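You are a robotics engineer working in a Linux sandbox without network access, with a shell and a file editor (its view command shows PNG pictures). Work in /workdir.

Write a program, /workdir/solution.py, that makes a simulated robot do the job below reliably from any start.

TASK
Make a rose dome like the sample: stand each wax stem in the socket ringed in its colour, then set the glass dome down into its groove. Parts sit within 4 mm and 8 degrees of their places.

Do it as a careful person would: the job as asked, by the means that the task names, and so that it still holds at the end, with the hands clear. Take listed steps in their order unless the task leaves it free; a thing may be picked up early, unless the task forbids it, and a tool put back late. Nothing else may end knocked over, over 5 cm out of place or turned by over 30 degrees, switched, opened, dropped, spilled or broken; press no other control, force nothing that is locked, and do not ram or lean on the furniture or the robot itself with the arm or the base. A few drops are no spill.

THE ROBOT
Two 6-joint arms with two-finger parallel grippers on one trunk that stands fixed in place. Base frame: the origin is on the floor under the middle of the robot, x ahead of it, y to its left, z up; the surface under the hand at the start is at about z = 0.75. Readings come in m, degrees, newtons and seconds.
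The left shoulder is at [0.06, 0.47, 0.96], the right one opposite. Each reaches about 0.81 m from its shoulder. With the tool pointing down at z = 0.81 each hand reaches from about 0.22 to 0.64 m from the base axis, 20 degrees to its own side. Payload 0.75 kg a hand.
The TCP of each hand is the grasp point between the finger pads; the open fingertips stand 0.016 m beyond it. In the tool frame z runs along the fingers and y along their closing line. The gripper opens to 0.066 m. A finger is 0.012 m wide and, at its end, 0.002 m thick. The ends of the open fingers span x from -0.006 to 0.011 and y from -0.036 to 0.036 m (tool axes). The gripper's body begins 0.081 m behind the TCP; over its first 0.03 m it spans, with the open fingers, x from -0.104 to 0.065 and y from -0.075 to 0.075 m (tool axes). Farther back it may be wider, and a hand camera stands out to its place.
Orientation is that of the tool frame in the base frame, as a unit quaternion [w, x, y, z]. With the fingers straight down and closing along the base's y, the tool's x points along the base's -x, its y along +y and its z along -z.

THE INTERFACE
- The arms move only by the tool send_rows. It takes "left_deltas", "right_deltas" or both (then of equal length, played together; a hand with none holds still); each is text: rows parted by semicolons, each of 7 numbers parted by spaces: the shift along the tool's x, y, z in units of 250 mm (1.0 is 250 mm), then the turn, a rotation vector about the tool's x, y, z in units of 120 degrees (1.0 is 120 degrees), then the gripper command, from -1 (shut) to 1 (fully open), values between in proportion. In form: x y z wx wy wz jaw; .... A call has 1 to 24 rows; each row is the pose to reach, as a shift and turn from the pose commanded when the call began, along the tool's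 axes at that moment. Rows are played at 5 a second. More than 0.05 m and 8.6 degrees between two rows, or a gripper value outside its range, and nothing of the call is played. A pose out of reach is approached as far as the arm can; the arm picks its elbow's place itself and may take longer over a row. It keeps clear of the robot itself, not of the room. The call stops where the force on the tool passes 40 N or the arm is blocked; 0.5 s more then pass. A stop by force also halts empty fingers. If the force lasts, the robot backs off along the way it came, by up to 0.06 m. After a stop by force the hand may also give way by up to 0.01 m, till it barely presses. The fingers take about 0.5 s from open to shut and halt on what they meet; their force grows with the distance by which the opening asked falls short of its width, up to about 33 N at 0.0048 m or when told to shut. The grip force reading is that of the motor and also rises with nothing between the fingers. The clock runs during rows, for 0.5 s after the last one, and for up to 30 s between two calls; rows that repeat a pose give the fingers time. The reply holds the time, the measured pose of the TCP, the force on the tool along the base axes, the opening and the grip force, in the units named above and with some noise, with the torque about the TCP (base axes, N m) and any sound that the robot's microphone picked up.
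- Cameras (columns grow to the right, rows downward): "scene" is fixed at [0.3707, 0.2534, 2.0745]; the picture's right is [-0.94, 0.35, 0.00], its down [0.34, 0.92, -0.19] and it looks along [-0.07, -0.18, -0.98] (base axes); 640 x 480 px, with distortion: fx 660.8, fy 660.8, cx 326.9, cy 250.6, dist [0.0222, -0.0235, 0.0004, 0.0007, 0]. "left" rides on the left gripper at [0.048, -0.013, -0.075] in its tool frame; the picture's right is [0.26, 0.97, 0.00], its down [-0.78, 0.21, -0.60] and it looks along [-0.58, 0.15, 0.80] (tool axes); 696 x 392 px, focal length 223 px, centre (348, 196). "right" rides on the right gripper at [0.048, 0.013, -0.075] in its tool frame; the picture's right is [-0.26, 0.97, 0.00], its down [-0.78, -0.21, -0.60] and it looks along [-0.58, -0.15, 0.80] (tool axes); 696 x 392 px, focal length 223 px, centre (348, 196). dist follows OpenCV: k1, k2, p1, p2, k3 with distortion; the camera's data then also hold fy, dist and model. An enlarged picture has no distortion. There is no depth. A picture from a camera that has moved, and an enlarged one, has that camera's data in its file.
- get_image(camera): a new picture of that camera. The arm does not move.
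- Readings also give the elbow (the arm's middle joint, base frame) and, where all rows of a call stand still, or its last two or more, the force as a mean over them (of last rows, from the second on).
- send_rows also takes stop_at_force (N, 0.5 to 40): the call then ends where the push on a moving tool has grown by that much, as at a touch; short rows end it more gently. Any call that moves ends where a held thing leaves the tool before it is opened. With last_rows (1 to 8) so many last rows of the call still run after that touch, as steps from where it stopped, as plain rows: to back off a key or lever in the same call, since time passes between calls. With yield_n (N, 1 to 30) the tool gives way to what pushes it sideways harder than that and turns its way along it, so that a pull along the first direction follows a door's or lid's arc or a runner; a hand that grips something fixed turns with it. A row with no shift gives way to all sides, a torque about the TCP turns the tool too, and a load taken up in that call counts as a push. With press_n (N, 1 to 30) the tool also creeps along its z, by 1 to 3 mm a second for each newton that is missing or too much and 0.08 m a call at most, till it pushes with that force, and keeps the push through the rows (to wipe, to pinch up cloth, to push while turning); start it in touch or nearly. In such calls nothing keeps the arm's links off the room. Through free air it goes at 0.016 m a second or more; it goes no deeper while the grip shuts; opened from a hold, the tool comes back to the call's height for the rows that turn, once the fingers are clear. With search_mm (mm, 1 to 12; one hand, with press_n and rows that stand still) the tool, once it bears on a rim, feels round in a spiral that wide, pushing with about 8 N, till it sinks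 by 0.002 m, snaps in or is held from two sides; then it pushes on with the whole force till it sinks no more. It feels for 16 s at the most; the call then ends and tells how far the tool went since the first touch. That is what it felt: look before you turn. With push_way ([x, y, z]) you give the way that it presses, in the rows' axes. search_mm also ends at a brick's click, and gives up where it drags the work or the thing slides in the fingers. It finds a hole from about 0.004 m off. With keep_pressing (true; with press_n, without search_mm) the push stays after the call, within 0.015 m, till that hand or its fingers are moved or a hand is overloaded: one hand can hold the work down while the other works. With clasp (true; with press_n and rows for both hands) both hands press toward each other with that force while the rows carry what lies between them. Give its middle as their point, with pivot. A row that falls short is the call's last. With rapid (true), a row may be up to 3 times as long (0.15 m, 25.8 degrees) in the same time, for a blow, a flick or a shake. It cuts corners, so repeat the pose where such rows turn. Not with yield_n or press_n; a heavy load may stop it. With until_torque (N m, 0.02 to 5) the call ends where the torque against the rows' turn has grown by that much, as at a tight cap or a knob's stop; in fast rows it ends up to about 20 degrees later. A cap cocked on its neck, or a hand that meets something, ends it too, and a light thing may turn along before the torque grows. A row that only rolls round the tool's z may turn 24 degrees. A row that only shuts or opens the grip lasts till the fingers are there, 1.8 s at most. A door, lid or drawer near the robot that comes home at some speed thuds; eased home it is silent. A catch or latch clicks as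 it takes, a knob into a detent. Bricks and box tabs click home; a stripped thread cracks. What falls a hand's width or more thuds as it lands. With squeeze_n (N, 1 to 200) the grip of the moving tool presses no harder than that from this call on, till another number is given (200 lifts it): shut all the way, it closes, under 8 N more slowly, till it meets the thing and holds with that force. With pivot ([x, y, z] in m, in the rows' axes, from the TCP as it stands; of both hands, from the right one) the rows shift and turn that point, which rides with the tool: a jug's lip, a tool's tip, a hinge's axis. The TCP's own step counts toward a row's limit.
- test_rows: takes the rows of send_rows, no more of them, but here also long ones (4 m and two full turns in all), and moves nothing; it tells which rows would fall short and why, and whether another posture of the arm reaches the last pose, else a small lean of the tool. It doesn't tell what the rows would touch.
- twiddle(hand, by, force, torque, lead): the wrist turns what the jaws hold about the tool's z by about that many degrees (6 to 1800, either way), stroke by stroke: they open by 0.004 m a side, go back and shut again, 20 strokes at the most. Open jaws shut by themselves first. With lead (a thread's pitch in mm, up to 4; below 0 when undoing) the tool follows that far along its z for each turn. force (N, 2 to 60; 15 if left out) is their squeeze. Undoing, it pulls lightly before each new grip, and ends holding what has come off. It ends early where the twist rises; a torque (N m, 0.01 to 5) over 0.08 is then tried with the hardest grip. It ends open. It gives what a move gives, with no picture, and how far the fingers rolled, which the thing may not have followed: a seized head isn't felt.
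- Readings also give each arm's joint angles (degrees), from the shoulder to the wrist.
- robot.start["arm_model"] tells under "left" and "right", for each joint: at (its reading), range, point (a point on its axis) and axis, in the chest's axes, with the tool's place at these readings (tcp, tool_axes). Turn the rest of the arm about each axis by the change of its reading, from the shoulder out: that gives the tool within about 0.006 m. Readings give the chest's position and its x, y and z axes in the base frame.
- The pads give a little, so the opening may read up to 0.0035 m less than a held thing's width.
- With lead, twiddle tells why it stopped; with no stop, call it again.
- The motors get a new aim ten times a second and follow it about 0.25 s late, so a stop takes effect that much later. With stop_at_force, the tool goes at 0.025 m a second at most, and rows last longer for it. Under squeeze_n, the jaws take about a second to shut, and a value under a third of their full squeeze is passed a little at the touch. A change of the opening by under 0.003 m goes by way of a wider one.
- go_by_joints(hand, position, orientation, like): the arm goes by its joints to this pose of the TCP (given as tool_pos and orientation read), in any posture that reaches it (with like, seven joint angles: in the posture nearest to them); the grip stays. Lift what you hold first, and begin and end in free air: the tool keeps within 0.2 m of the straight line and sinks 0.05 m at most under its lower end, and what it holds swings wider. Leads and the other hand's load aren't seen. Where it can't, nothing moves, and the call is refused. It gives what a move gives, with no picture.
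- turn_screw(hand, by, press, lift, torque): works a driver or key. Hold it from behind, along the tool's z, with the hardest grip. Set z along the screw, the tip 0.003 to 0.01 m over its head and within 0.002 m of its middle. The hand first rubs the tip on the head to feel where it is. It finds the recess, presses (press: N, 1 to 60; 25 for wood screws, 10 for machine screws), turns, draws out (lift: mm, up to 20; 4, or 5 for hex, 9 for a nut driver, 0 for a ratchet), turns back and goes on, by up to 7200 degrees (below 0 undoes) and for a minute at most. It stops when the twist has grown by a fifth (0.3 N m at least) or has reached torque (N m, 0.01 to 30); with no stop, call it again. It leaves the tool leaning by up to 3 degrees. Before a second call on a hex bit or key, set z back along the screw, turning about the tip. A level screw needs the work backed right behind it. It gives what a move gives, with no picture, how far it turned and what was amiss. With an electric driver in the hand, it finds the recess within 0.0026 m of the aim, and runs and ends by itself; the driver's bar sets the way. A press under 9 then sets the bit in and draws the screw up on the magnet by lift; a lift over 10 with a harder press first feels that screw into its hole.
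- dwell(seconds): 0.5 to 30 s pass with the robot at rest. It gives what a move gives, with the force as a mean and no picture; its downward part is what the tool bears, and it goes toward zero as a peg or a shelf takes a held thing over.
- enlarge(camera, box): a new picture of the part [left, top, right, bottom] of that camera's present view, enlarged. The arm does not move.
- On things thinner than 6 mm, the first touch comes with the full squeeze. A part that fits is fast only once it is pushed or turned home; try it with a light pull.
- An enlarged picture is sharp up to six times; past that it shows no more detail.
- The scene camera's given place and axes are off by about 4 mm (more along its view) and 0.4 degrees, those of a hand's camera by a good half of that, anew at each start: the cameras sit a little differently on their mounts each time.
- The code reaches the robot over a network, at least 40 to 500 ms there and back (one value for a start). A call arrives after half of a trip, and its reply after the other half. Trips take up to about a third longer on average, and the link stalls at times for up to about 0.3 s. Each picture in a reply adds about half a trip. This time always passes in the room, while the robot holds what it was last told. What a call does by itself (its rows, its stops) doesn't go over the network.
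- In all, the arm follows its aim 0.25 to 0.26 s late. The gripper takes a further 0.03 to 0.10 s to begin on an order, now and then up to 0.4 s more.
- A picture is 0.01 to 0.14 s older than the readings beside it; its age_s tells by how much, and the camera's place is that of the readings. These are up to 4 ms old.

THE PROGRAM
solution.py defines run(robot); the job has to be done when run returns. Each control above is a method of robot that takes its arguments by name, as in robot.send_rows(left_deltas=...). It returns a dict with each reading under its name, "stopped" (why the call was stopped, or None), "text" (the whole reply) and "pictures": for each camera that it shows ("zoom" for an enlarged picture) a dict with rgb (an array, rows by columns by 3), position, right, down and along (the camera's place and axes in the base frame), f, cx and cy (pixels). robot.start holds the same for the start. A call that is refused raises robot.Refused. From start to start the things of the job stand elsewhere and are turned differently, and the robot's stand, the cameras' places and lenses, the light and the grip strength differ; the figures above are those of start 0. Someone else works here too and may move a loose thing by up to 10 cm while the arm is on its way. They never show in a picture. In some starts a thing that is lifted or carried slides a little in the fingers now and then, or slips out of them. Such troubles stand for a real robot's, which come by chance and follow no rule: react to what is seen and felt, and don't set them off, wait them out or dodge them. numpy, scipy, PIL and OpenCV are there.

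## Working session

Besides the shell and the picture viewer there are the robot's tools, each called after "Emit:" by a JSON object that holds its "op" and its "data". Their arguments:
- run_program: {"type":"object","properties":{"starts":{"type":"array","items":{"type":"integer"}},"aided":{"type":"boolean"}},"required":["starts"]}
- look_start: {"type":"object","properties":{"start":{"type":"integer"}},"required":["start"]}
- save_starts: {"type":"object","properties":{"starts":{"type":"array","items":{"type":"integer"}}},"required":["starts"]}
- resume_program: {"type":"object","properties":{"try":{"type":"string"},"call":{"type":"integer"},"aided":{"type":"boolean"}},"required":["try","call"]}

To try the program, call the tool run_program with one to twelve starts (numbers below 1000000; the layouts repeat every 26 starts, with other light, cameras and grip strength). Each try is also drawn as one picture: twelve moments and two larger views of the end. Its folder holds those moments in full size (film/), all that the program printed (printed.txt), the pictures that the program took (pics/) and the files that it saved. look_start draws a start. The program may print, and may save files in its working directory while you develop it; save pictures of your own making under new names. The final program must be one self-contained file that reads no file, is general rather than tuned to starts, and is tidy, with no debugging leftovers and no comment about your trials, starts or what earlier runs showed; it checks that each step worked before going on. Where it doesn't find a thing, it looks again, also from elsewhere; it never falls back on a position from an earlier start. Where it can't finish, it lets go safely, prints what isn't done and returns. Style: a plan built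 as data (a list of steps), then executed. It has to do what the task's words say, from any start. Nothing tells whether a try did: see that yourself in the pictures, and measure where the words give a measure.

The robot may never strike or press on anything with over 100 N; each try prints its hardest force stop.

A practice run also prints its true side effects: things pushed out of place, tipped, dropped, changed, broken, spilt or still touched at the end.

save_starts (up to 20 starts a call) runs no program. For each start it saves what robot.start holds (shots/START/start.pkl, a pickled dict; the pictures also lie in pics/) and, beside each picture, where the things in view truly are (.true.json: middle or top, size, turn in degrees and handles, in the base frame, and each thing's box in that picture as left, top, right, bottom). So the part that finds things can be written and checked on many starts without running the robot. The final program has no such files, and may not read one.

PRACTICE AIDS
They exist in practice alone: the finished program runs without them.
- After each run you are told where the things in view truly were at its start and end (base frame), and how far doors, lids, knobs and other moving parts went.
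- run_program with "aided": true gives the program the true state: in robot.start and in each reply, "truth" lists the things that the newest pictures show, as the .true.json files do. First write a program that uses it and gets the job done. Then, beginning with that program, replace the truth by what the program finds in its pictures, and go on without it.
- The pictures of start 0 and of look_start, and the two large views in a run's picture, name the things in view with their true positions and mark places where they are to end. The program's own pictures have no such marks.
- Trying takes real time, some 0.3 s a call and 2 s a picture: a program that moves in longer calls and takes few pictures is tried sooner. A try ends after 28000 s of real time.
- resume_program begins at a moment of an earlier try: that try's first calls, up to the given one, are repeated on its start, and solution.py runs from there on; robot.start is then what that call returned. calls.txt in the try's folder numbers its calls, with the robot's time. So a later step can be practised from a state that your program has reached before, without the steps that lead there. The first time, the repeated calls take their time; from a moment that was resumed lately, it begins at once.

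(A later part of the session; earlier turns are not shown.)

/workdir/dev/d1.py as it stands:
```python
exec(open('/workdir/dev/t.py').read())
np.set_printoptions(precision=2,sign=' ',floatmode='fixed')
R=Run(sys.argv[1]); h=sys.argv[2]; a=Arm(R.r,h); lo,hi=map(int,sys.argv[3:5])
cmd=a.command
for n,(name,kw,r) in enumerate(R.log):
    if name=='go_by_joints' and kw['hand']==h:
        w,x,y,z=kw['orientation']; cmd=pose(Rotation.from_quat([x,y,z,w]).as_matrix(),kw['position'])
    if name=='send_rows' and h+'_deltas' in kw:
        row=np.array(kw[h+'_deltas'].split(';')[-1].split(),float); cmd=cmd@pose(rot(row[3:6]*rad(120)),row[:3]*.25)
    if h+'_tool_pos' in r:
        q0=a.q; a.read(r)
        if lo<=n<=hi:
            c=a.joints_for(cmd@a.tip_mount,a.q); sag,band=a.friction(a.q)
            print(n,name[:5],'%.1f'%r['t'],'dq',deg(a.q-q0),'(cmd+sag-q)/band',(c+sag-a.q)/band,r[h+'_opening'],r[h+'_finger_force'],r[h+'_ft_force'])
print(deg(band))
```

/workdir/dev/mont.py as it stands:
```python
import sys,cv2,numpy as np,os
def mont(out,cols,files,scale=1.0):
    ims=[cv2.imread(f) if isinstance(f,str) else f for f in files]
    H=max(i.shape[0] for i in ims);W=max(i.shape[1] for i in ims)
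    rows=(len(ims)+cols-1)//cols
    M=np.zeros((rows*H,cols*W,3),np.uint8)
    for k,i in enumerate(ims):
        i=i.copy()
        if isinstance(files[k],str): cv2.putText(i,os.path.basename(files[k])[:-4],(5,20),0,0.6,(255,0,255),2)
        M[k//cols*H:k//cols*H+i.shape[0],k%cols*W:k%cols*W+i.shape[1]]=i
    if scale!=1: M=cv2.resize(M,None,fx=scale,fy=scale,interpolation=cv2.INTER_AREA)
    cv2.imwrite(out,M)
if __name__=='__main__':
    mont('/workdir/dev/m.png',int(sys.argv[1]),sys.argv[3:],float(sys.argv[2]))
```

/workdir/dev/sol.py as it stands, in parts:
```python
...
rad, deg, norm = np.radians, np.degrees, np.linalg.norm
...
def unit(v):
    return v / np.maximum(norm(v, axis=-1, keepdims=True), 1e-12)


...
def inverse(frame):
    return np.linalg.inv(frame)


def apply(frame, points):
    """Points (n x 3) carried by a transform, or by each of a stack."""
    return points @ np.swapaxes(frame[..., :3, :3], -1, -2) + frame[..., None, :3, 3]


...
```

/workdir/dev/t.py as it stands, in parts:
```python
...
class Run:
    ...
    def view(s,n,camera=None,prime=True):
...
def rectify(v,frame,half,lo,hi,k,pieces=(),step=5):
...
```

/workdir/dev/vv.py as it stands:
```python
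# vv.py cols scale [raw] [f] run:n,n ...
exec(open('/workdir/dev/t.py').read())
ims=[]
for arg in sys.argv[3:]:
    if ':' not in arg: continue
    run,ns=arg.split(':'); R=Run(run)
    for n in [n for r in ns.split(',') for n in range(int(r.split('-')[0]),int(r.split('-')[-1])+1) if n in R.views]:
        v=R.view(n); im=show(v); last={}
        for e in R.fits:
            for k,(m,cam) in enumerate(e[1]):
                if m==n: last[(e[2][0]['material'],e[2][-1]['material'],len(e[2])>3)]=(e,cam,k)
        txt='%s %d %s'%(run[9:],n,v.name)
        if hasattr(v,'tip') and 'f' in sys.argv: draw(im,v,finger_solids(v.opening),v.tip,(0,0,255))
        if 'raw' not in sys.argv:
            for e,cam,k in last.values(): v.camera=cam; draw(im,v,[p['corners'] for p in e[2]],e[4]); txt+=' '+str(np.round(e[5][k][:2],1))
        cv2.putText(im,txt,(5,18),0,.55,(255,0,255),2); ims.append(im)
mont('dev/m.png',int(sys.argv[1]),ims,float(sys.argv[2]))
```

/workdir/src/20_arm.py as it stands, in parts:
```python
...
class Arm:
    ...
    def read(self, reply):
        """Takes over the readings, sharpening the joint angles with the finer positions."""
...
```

View /workdir/dev/m.png

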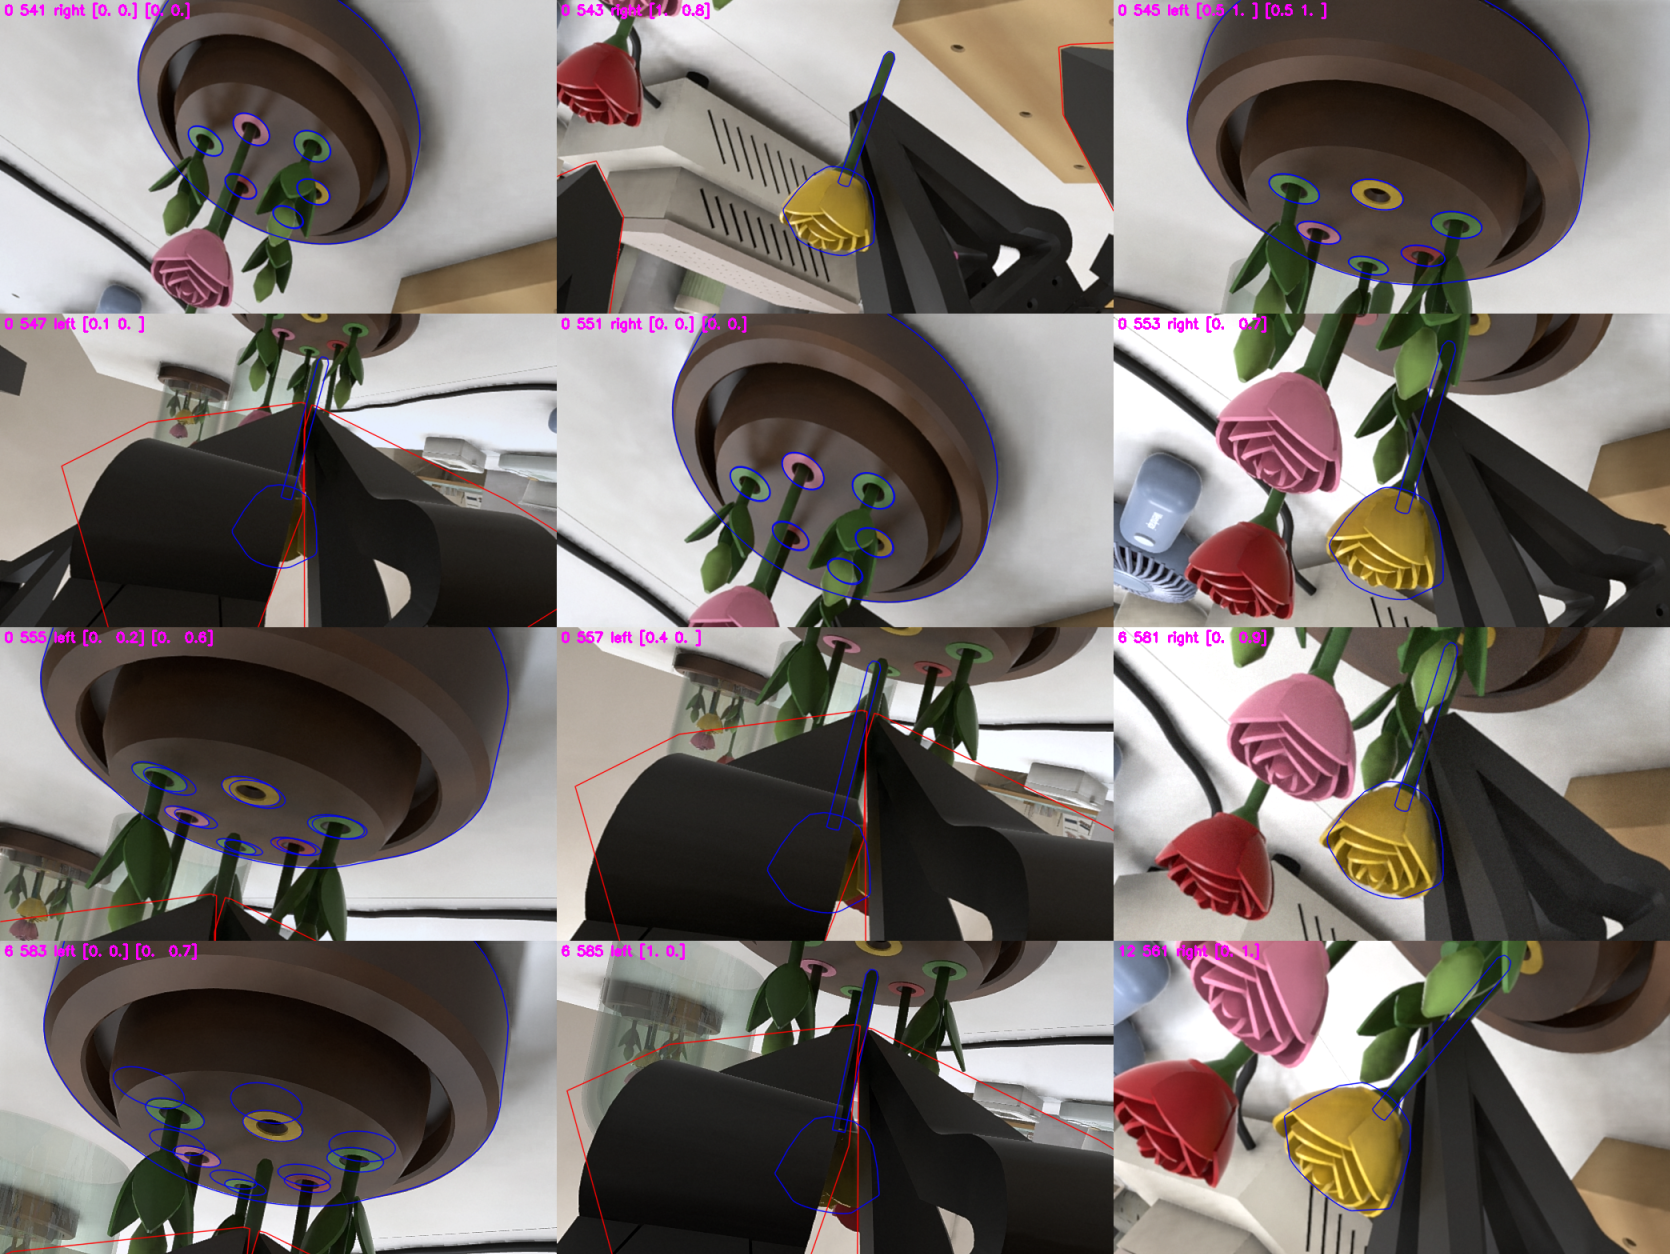

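```bash
cd /workdir && cat > dev/ins.py <<'E'
import sys,glob,re
for f in sorted(sum((glob.glob('runs/%s/trace.txt'%a) for a in sys.argv[1:]),[])):
    out=[]; cur=None
    for l in open(f):
        l=re.sub(r'\s+',' ',l).replace('[ ','[').replace(' ]',']')
        if ' pick ' in l and 'direct' in l and 'dome' not in l:
            w=l.split(); cur=[w[0][1:],w[3][:3],w[6][0],'L'+w[12],'P'+w[14]]; out.append(cur); last=''
        elif cur is None: continue
        elif 'sighted' in l: cur.append('|'+d+' y'+re.search(r' y (\S+)',l)[1])
        elif 'measure' in l: m=re.findall(r'\[[^\]]*\]',l); d=m[1]+' '+','.join(m[2][1:-1].split()[::2])
        elif 'glide' in l and 'foot' in l: last=re.findall(r'\[[^\]]*\]',l)[1]
        elif 'glide' in l and last: cur.append('| end'+last); last=''; cur.append(None)
        elif 'plinth ' in l and cur[-1] is None and '[' in l[5:]: cur[-1]='pl'+re.findall(r'\[[^\]]*\]',l)[1]; cur=None
        elif 'RECOVER' in l: cur=None
    print(f[5:-10])
    for c in out:
        if 'yel' not in c[1] or 'all' in sys.argv: print(' ',*c)
E
python3 dev/ins.py '017*'; for s in 1 22; do grep -B7 "did not close" runs/017_start$s/trace.txt | cut -c1-150; done; grep -B9 "has shifted" runs/017_start6/trace.txt | cut -c1-150; grep survey runs/017_start12/trace.txt | cut -c1-70
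```

```text
017_start0
  120 gre r L66 P16.0 |[0.3 -0.9 1.4] 1.,1. y-0.9 |[-0.5 0.7 0.] 0.9,0.9 y0.0 | end[-0.2 -0.3 -0.3] pl[-0.2 -0.9 0.1]
  195 gre l L66 P16.0 |[0.1 -0.2 -0.5] 0.9,1. y-0.3 |[-0.3 -0.3 -0.1] 0.9,0.7 y-0.9 | end[-0.1 0.2 0.1] pl[-0.6 -0.1 0.3]
  264 red l L72 P58.0 |[-4.4 0.8 0.5] 1.,1. y0.2 |[1.2 -0.1 0.5] 0.9,1. y0.3 | end[1.1 0.8 1.3] pl[0.2 -0.8 0.2]
  335 pin l L66 P36.5 |[0.4 1.4 0.7] 1.,1. y-0.5 |[-0.7 -1.2 1.3] 0.8,0.8 y-0.3 | end[-0.5 0.4 0.2] pl[-0.1 0.2 0.4]
  408 gre l L66 P16.0 |[0.2 0.7 1.8] 1.,0. y0.2 |[-0.4 -0.6 -0.2] 0.9,0.1 y-0.3 | end[-0.7 -0.1 0.8] pl[0.2 -0.1 -0.1]
017_start1
  114 gre l L66 P16.0 |[-0. 0.5 -0.3] 1.,1. y0.2 |[0.3 0.2 0.3] 1.,0.7 y0.5 | end[0.1 -0.1 0.1] pl[-0.2 -0.1 0.7]
  195 gre l L66 P20.0
  233 gre l L66 P16.0 |[0.7 -1.4 -0.4] 1.,1. y-1.3 |[0.1 0.1 0.3] 1.,1. y-1.2 | end[0.5 -0.2 0.4] pl[-0. 0.1 0.8]
  304 gre l L66 P17.0 |[1.1 -1.2 1.4] 1.,0. y-0.2 |[0.2 1.2 -1.4] 1.,0.8 y0.9 | end[0.3 -0.2 2.2] pl[0.3 -0.6 0.5]
  410 pin r L72 P29.7 |[1.2 -3.4 -0.1] 1.,0.9 y-2.2 |[-1.3 0.6 0.6] 1.,0.8 y-1.6 | end[-0.3 -0.2 -1.8] pl[0.3 -0. 0.]
  526 red l L72 P68.5 |[0.2 0.6 -0.2] 1.,0.9 y0.2 |[0.1 -0.4 0.6] 1.,0.9 y0.3 | end[0.5 0.2 0.2] pl[0.1 0.1 0.1]
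017_start12
  119 gre l L66 P16.0 |[1.2 -0.6 -1.] 1.,1. y-0.4 |[0.3 -0.3 -0.1] 1.,0.9 y-0.7 | end[0.2 -0.2 0.] pl[-0.4 0.3 0.2]
  190 gre l L54 P16.0 |[-1.2 -0. 0.1] 1.,1. y0.1 |[0.4 -0.2 0.] 1.,1. y-0.2 | end[-0.2 -0. 1.9] pl[-0.6 0.3 0.2]
  265 red l L72 P68.5 |[-3.6 3.2 0.5] 1.,1. y0.2 |[0.2 -1. 0.1] 1.,1. y-0.0 | end[-0.2 -0.1 -0.5] pl[-0.2 0.2 0.]
  382 pin l L54 P36.5 |[-1.4 0.8 1.7] 1.,0.9 y-0.1 |[-0.1 -0.1 0.1] 1.,0. y0.6 | end[-0. 0.2 -1.1] pl[0.3 -0.1 0.4]
  455 gre l L66 P16.0 |[-1.7 2.1 -1.9] 1.,0.9 y0.5 |[-0.1 -0.2 0.] 1.,0. y0.2 | end[-0.4 -0.1 -1.] pl[-0.2 0.1 -0.1]
017_start13
  116 gre l L66 P17.0 |[-1.6 -0.4 0.6] 1.,1. y-1.2 |[-0.4 -0. 0.2] 1.,1. y-1.6 | end[-0.9 0.5 -0.] pl[0.2 0.3 0.7]
  228 gre r L66 P16.0 |[2.1 0.3 0.1] 1.,1. y-0.7 |[-0.8 0. 0.] 0.9,1. y-0.3 | end[-0.4 -1. 0.1] pl[0.1 -0.4 0.7]
  334 gre l L66 P17.0 |[-1.1 0.5 0.6] 1.,0.1 y-0.8 |[-0.5 0.1 -0.3] 1.,0.8 y-0.9 | end[-0.2 0.4 -0.3] pl[0.4 0.3 0.7]
  447 pin r L66 P22.8 |[1.3 -0.7 0.4] 1.,1. y-1.3 |[-0.7 0.4 -0.5] 1.,0.7 y-1.0 | end[-0.2 -0.6 1.8] pl[0.3 -0.4 -0.5]
  522 red r L54 P58.0 |[0.2 -1.5 -0.4] 1.,0.8 y-0.4 |[0.9 2. 0.8] 0.9,0.8 y-0.8 | end[0.5 -0. 0.] pl[-0.1 -0.1 0.1]
017_start14
  114 gre l L66 P16.0 |[0.4 -0.2 0.2] 0.9,1. y0.0 |[-0.5 0.1 -0.1] 0.9,1. y-0.1 | end[-0.6 0.3 1.] pl[-0.1 -0.2 0.9]
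  183 gre l L66 P16.0 |[0.6 -1.3 0.3] 1.,1. y-1.0 |[0.3 0.4 0.1] 0.9,1. y-0.5 | end[-0.2 0.4 0.9] pl[-0.1 -0.2 0.6]
  255 red l L54 P58.0 |[-1. -0.3 -0.4] 1.,1. y-0.2 |[0.1 0.1 0.7] 0.9,1. y-0.2 | end[0.3 0.8 1.3] pl[-0. 0.4 0.3]
  324 pin l L54 P36.5 |[-10.2 3.7 1.8] 1.,0.7 y-0.3 |[-0.5 2.1 -0.9] 1.,0.7 y0.4 | end[1.1 0.7 1.6] pl[0.2 -0.6 0.3]
  394 gre l L66 P18.0 |[0.7 1. 1.4] 1.,0.2 y1.0 |[-0.6 -0.9 0.2] 1.,0. y0.4 | end[-1. -0.5 0.9] pl[-0. -0.3 -0.4]
017_start18
  115 gre l L66 P16.0 |[1.2 0.8 1.4] 1.,1. y1.3 |[0.5 -0. -0.4] 1.,0.5 y1.6 | end[0.1 0.3 -0.5] pl[-0.5 0.3 0.8]
  188 gre l L66 P16.0 |[1.7 0.2 1.] 0.9,1. y0.5 |[0.1 -0.1 0.3] 0.8,0.9 y0.5 | end[0.1 0.3 0.5] pl[0.1 0.5 0.4]
  259 red l L72 P68.5 |[-0.3 0.4 -1.5] 1.,1. y0.1 |[0.1 -0.7 -0.4] 0.9,1. y0.1 | end[-0. 0.2 0.6] pl[-0.4 0.5 0.7]
  369 pin r L66 P36.5 |[-1.9 -2.3 3.3] 1.,1. y-0.8 |[0.2 1.4 -0.7] 1.,1. y-0.1 | end[-0.2 -0.2 -0.2] pl[0.2 -0.1 -0.4]
  440 gre l L66 P19.0 |[1.2 1.5 2.3] 0.9,0. y1.9 |[0.2 0.8 -0.8] 1.,0. y3.0 | end[0.4 1.1 0.7] pl[0.3 -0. 0.3]
017_start22
  121 gre r L66 P16.0 |[0.3 0.1 0.9] 1.,1. y-0.1 |[-0.2 -0. 0.1] 0.9,1. y0.3 | end[0.1 -0.3 0.] pl[-0.2 0.7 0.2]
  201 gre l L66 P16.0 |[-0.1 1.2 0.] 1.,1. y-0.7 |[-0.8 -0.1 -0.2] 1.,1. y-1.3 | end[-0.3 -0.2 1.9] pl[0.5 -0.7 0.8]
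  274 red l L72 P68.5 |[-0. -0.4 -0.8] 0.9,0.9 y0.3 |[0.2 0.7 2.6] 1.,1. y0.4 | end[-0. 0.4 0.4] pl[-0.1 0.2 0.2]
  346 gre r L66 P18.0
  381 gre r L66 P19.0 |[1.3 -1.1 -0.] 1.,0. y-2.2 |[-0.6 0.1 -0.5] 1.,1. y-1.3 | end[-0.7 -0.7 0.] pl[0.1 -0.5 -0.2]
017_start6
  118 gre l L66 P16.0 |[0. 1.1 -0.1] 0.9,1. y0.8 |[-0.1 0.1 -0.6] 1.,0.5 y0.7 | end[0.2 0.4 1.] pl[-0.3 0.5 0.5]
  190 gre l L66 P16.0 |[1.3 0.8 -1.3] 1.,0.4 y0.4 |[-0.2 -0.2 -0.5] 0.9,1. y0.4 | end[0.2 -0. 1.6] pl[0.3 -0.2 -0.]
  262 red l L54 P58.0 |[0.3 -0.7 2.2] 0.9,1. y-0.5 |[0.9 -0.1 -2.2] 0.5,1. y-0.9 | end[0.7 0.3 1.8] pl[-0.8 0.9 0.2]
  334 pin l L54 P36.5 |[-1.1 1. 0.5] 1.,1. y0.1 |[0.3 -0.3 0.5] 1.,1. y-0.2 | end[-0.2 -0.3 1.] pl[0. 0.2 0.1]
  406 gre l L66 P19.0 |[-2. 4.6 1.3] 1.,0. y1.9
  471 gre l L66 P16.0 |[1.7 2.6 0.1] 0.9,0. y3.1 |[0.2 0.4 -1.1] 1.,0. y4.3 | end[1.7 1.3 0.4] pl[0.8 -0.6 0.]
[195 257]    measure green stem d [-0.   0.3  0. ] 1.0 z 2.0 [1. 1. 1. 1.]
[195 257]    measure yellow stem d [ 0.  -0.1 -0.4] 0.9 z 1.6 [1.  0.6 1.  0.6]
[195 257]  pick green stem direct left cost 2.40 open 22 lean 66 place 20.0 bite 2.4 y -0.0 roll -10 q [36 38 86 12 49 86]
[200 265]       glide [-0.   2.  -0.5] 
[201 266]       settle [ 0.9 -0.1  0. ] 
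[202 268]       glide [1.3 2.1 1.7] 
[209 277]       glide [-1.  -0.9 -1.3] 
[209 277]   setback: the fingers did not close on the green stem as they should
[339 504] survey [389.3 -17.4] dome [ 482.9 -173.8] [('y', 318, 342), ('p', 524, 114), ('g', 262, 16)]
[346 519]    measure green stem d [-0.3  1.6 -0.3] 1.1 z 1.7 [1. 1. 1. 1.]
[346 519]  pick green stem direct right cost 2.22 open 15 lean 66 place 18.0 bite 2.1 y -0.0 roll 10 q [ 64  63  35   7  98 -19]
[351 528]       glide [-0.2  0.3 -1.3] 
[351 528]       settle [-0.2  0.3 -1.3] 
[352 529]       glide [ 0.5 -0.1  1.7] 
[359 539]       glide [-1.7 -0.9 -0.7] 
[359 539]   setback: the fingers did not close on the green stem as they should
[411 532]       settle [-0.4 -0.6  0.4] 
[412 534]       glide [-1.1 -1.   2.4] 
[416 540]       glide [ 0.7 -1.5  0.6] 
[416 540]   held lean 66 place 20.2 bite 1.3 y -0.0 0.0027
[418 542] REFUSED go_by_joints it found no way there; nothing moved
[426 564]     plinth right [-0.2  1.   0.1] 0.3 [0.2 1.  0.9 1.  1.  1.  0.9]
[430 567]     plinth left [ 0.8 -2.6  0.2] -0.0 [0.  0.1 0.8 1.  0.5 1.  0.6]
[432 568]    measure green stem d [-2.   4.6  1.3] 7.5 z 61.1 [1. 1. 0. 0.]
[432 568]   sighted lean 74 place 20.0 bite 3.5 y 1.9 foot [-42.3  43.5  33.1] tilt [ 5.2 -6. ]
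[432 568]   setback: the green stem has shifted in the fingers
[10 10] survey [499.4  26.6] dome [ 508.7 -137.7] [('r', 386, -21), ('
[59 71] survey [499.4  26.6] dome [ 508.8 -137.7] [('r', 386, -21), ('
[106 129] survey [499.4  26.6] dome [ 428.8 -157.4] [('r', 406, -22), 
[112 142] survey [499.4  26.6] dome [ 428.8 -157.3] [('r', 406, -22), 
[184 235] survey [499.2  26.4] dome [ 428.8 -157.4] [('r', 406, -22), 
[255 324] survey [499.   26.8] dome [ 428.9 -157.4] [('r', 406, -22), 
[336 428] survey [499.   26.6] dome [ 428.8 -157.4] [('y', 391, 341), 
[375 485] survey [499.   26.6] dome [ 428.9 -157.4] [('y', 391, 341), 
[448 574] survey [499.7  26.3] dome [ 428.9 -157.4] [('y', 390, 341), 
[523 668] survey [499.3  27.1] dome [ 428.9 -157.4] [('y', 391, 341)]
[593 765] survey [498.7  26.8] dome [ 428.8 -157.4] [('y', 584, 182)]
[668 864] survey [498.9  26.5] dome [ 428.8 -157.3] [('y', 590, 180)]
```

```bash
cd /workdir && python3 dev/d1.py 017_start1 left 200 206 | cut -c1-200;  python3 dev/d1.py 017_start22 right 351 356 | cut -c1-200; cat > dev/cal_data2.py <<'E'
exec(open('/workdir/dev/t.py').read())
D=[]
for run in sorted(glob.glob('runs/017*')):
    R=Run(run); last={}
    for e in R.fits:
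        if len(e[2])==7 and len(e[1])==1 and R.views[e[1][0][0]][2]!='scene' and e[1][0][0]<480: last[e[1][0][0]]=e
    out={'left':[],'right':[]}
    for n,e in last.items():
        name=R.views[n][2]; q=R.views[n][4][name][2]
        if e[5].sum()>4.5: out[name].append((q,inverse(e[1][0][1])@e[4],e[4],n,R.views[n][4][name][1]))
    D+=[(run,k,v) for k,v in out.items()]
pickle.dump(D,open('dev/cal2.pkl','wb'))
np.set_printoptions(precision=1)
for run,k,v in D:
    p=np.mean([x[2][:3,3] for x in v[5:10]],axis=0)
    print(run,k,'own',*[1000*(x[2][:3,3]-p) for x in v[10:] if x[4]<.01][::2])
E
python3 dev/cal_data2.py
```

```text
200 send_ 265.2 dq [ 0.77  4.44 -1.24  0.38 -3.01 -0.30] (cmd+sag-q)/band [ 2.52  1.00 -1.15  4.07 -2.95 -7.94] 0.0218 0.0 [-4.0, 4.4, 2.3]
201 send_ 266.4 dq [ 0.00  0.14 -0.28  0.50 -0.10 -0.50] (cmd+sag-q)/band [ 3.70  0.82 -0.21  0.24 -3.71  3.17] 0.0218 0.1 [-5.7, 3.1, 1.9]
202 send_ 268.0 dq [-0.00  0.80 -0.22  0.12 -0.50 -0.20] (cmd+sag-q)/band [ 4.85  1.23 -0.97 -3.35 -3.57 14.71] 0.0223 1.2 [-5.9, 5.2, 5.7]
203 send_ 269.0 dq [ 0.01  0.01 -0.04 -0.00  0.03 -0.10] (cmd+sag-q)/band [-0.08 -0.01  0.16  0.02 -0.26  3.33] 0.0218 0.1 [2.7, -1.5, -0.8]
204 send_ 271.1 dq [-0.04 -0.03  0.07  0.09 -0.05 -0.20] (cmd+sag-q)/band [ 0.39  0.02 -0.09 -1.09  0.11 10.00] 0.0072 19.0 [-0.2, -0.8, 0.7]
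205 send_ 271.9 dq [-0.00 -0.01  0.00  0.00  0.01  0.00] (cmd+sag-q)/band [ 0.39  0.03 -0.09 -1.09  0.06 10.00] 0.0072 18.9 [0.4, -0.8, -0.2]
206 send_ 272.9 dq [-0.01 -0.03  0.11  0.02 -0.20  0.00] (cmd+sag-q)/band [ 0.07  0.04 -0.42 -0.28  1.54 -0.00] 0.0072 18.9 [4.1, -3.3, 0.4]
[ 0.09  0.79  0.27  0.08  0.13  0.03]
351 send_ 527.6 dq [ 0.33 -0.62  7.70  0.01 -6.95 -0.10] (cmd+sag-q)/band [ 0.87  0.92  0.60 -1.64  0.99 -4.13] 0.0147 0.0 [3.1, 4.5, 0.7]
352 send_ 529.2 dq [-0.01 -0.00  0.98 -0.01 -0.73  0.00] (cmd+sag-q)/band [ 1.74 -1.09  2.71 -1.33 -5.21 -6.33] 0.0147 0.0 [6.5, 14.0, -3.1]
353 send_ 530.3 dq [-0.01 -0.13  0.13 -0.01  0.11  0.00] (cmd+sag-q)/band [ 0.06  0.14 -0.49  0.07 -0.86 -0.00] 0.0147 0.0 [-3.5, -7.6, -0.7]
354 send_ 532.2 dq [ 0.02 -0.02 -0.50  0.02  0.32  0.00] (cmd+sag-q)/band [-0.20  0.16  1.35 -0.12 -3.33 -0.00] 0.0054 0.0 [2.9, 6.1, 0.3]
355 send_ 533.4 dq [ 0.00 -0.46 -0.03  0.13 -0.03  0.00] (cmd+sag-q)/band [-0.22  0.67  1.45 -1.73 -3.06 -0.00] 0.0 26.0 [2.7, 3.9, 1.3]
356 send_ 534.5 dq [ 0.00 -0.01  0.02  0.00  0.03  0.00] (cmd+sag-q)/band [-0.01  0.01 -0.07 -0.00 -0.27 -0.00] 0.0 25.8 [-2.4, -5.0, -0.7]
[ 0.09  0.90  0.27  0.08  0.13  0.03]
runs/017_start0 left own [-0.9  0.1 -0.5] [-1.2  0.5 -0.4]
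runs/017_start0 right own [-0.7  0.   0.1]
runs/017_start1 left own [-0.6  0.2 -0.2] [-1.  -0.2 -0.3]
runs/017_start1 right own [-0.3  0.   0.9]
runs/017_start12 left own [-0.1 -0.  -0. ] [-0.4 -0.  -0.2] [-0.8  0.2  0.2]
runs/017_start12 right own
runs/017_start13 left own [-1.4  0.4  0.2]
runs/017_start13 right own [-0.9  0.7  0.8] [-0.8  0.6  0.8]
runs/017_start14 left own [-1.1  0.   0.4] [-1.3  0.2  0.6] [-1.5  0.2  0.5]
runs/017_start14 right own
runs/017_start18 left own [-1.5  0.4 -0.5] [-2.  -0.1 -0.2]
runs/017_start18 right own [-1.7  1.4 -0.2]
runs/017_start22 left own [-0.4  0.9  0.1] [-1.2  0.6  0. ]
runs/017_start22 right own [-1.   1.   0.6] [-0.4  1.2  0.3]
runs/017_start6 left own [-0.8 -0.1 -0.1] [-0.3  0.5  0.3] [-0.8  0.8  0.1]
runs/017_start6 right own
```

```bash
cd /workdir && sed -n '/INSPECT/,$p' runs/017_start14/trace.txt | cut -c1-130 | head -12; awk -F'[][ ]' '$2>805 && $2<860' runs/017_start13/trace.txt | cut -c1-150; python3 dev/vv.py 3 0.75 017_start13:765-771,799-805,815-835
```

```text
[598 808] INSPECT
[610 820] survey [494.4 -19.7] dome [ 447.8 -188.9] []
[614 827]   setback: the plinth is not where it was seen
[614 827] RECOVER
[620 835] INSPECT
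[626 837] survey [494.4 -19.7] dome [ 447.7 -189. ] []
[630 845]     plinth left [-0.7  0.9  0.2] -0.0 [0.  0.4 0.  1.  0.9 0.  0.9]
[636 851]   setback: the plinth is not where it was seen
[636 851] RECOVER
[642 860] INSPECT
[648 862] survey [494.4 -19.7] dome [ 447.8 -188.9] []
[652 869]   setback: the plinth is not where it was seen
[806 1165]       glide [0.1 2.2 8.2] foot [  2.8   4.9 -13. ] tilt [-1.1 -1.1]
[810 1171]       glide [ 0.8 -1.4 -1.6] 
[817 1179]   setback: the plinth is not where it was seen
[817 1179] RECOVER
[823 1187] COVER
[829 1190] survey [400.5 -21.4] dome [403.5 -24.1] []
[836 1204]    measure dome d [-1.9  0.3  0.4] 1.6 z 10.4 [0.8 0.6 0.7 0.4]
[836 1204]  pick dome direct right cost 0.01 open 66 lean -24 place 160.4 bite 20.2 y 2.4 roll 0 q [  62   25   75  -23   64 -126]
[844 1217]       glide [-1.1 -0.2 -0.8] 
[844 1217]       settle [-1.1 -0.2 -0.8] 
[845 1218]       glide [-1.6  0.6 -0.3] 
[849 1226]       glide [-0.2 -0.4 -4. ] foot [  0.7  -4.  121.2] tilt [-1.1 -0.6]
[849 1226]   held lean -24 place 158.6 bite 19.2 y 2.3 0.0215
[850 1227]       glide [ 0.4 -0.5 -0.4] foot [  0.4  -1.  114.5] tilt [-1.  -0.9]
[855 1238]     plinth left [-1.3 -5.  -0.6] 2.2 [0.2 0.4 0.4 0.  0.  0.5 1. ]
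[859 1241]   setback: the plinth is not where it was seen
```

View /workdir/dev/m.png

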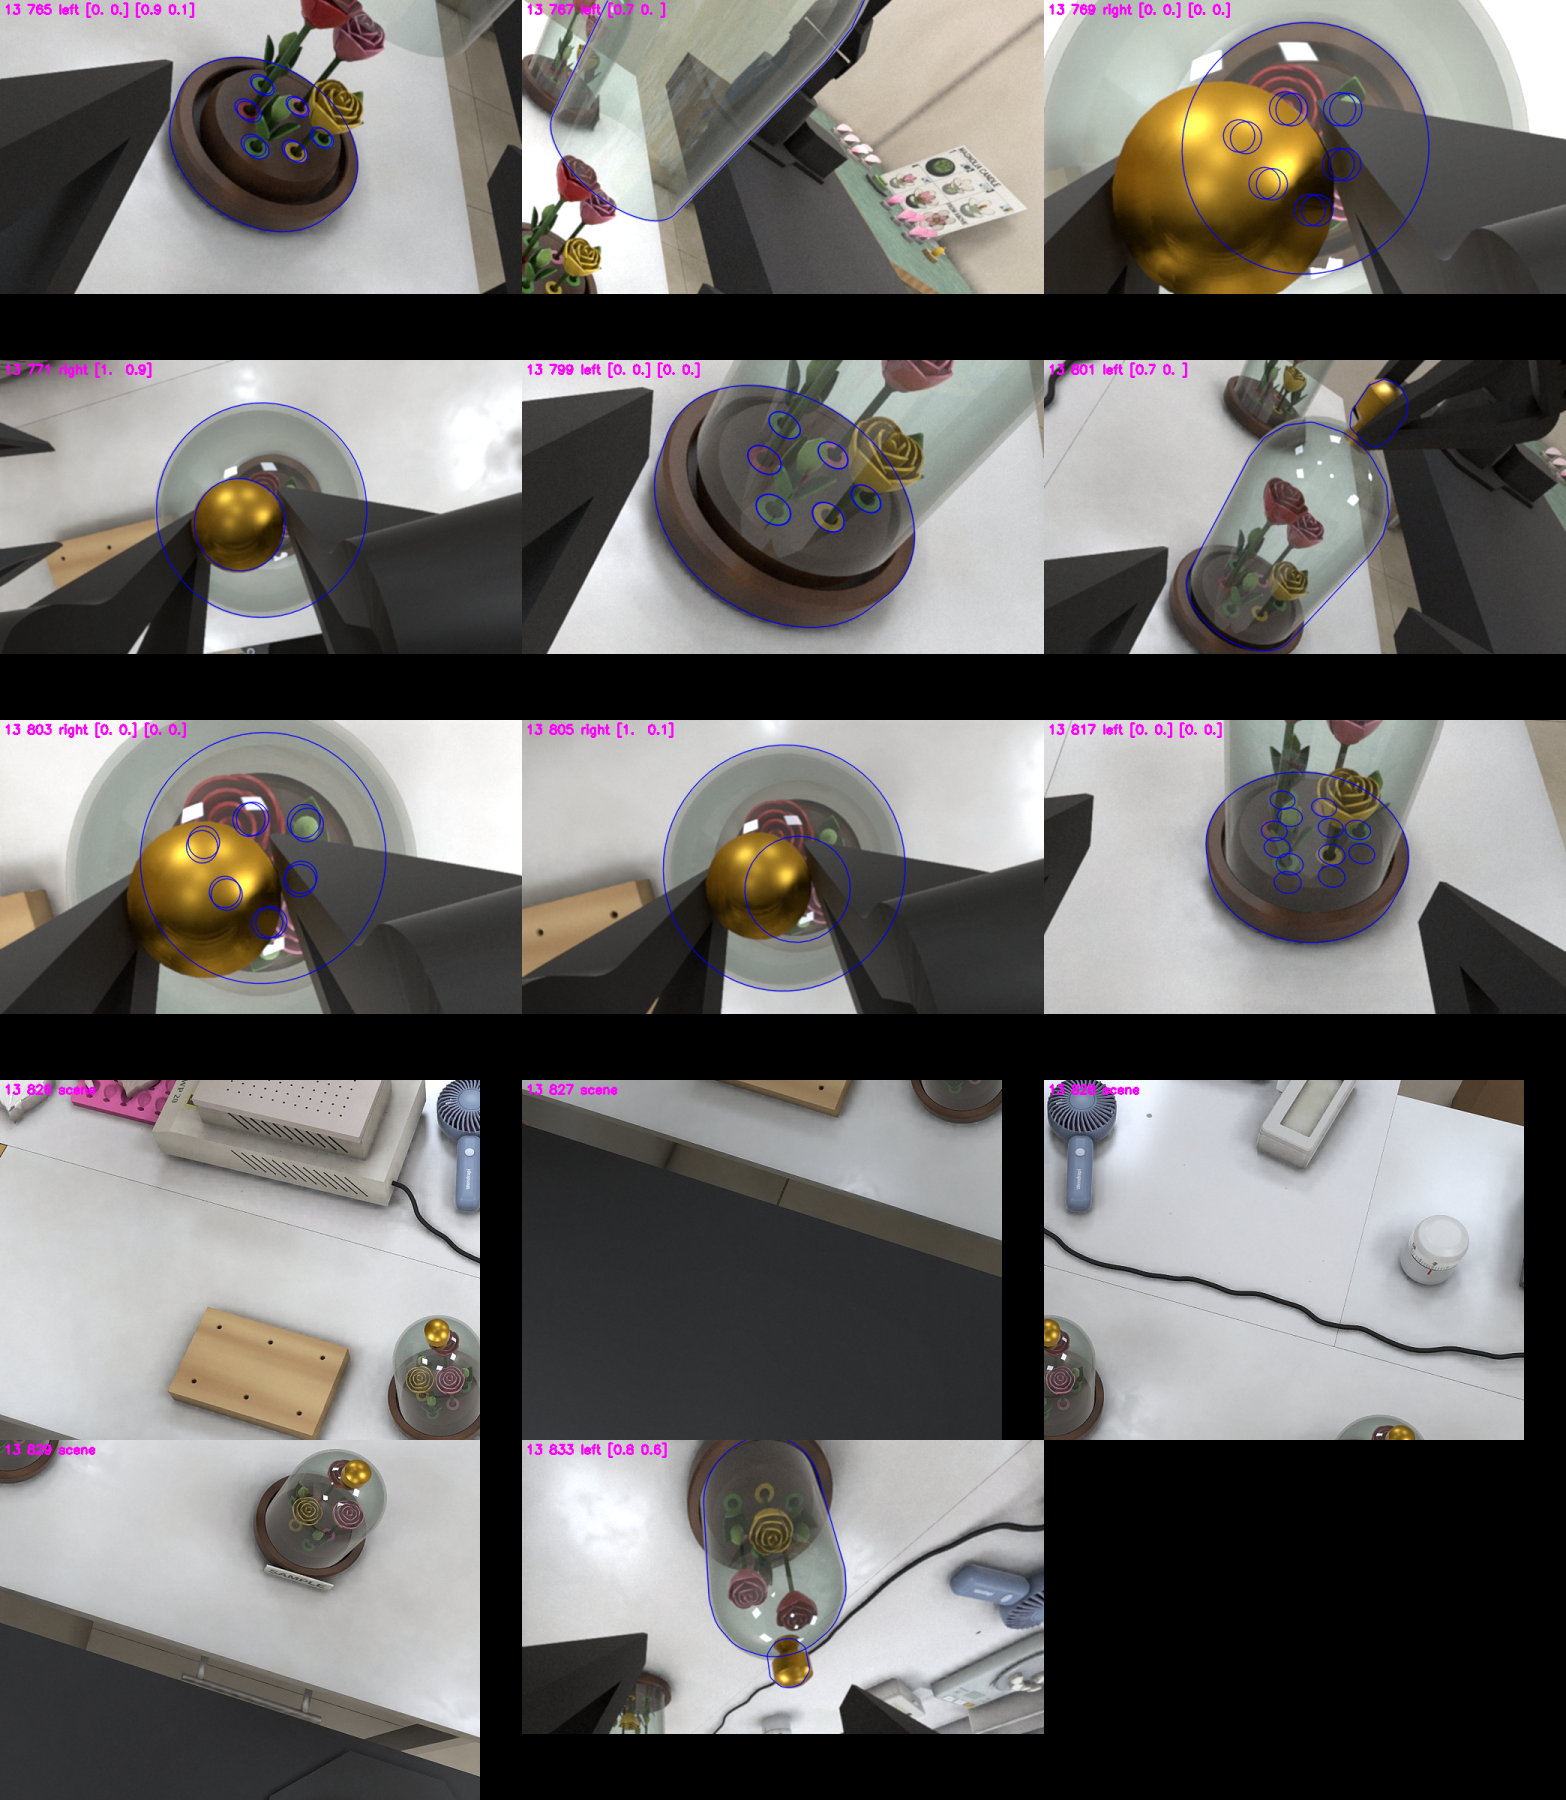

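```bash
cd /workdir && cat > dev/a4.py <<'E'
exec(open('/workdir/dev/t.py').read())
R=Run('017_start13'); ims=[]
F=[e for e in R.fits if e[2][-1]['material']=='gold']
for e in F:
    for n,cam in e[1]:
        el=deg(np.arcsin(unit(cam[:3,3]-apply(e[4],np.array([[0,0,.14]]))[0])[2])); print(n,round(el),end='; ')
        if n in (744,745,748,791,801,836,833):
            v=R.view(n,cam); ims.append(rectify(v,e[4],55,80,180,5,[p['corners'] for p in e[2]],10))
mont('dev/m.png',3,ims,1)
E
python3 dev/a4.py
```

```text
742 35; 748 34; 752 81; 767 -9; 771 83; 779 -10; 783 81; 791 3; 795 82; 801 18; 805 85; 833 35; 836 33; 843 81; 857 -8; 861 82; 868 -6; 872 81; 878 7; 882 82; 888 21; 892 82; 920 35; 926 35; 932 81; 947 -5; 951 83; 960 -4; 964 83; 973 7; 977 83; 985 20; 989 83; 
```

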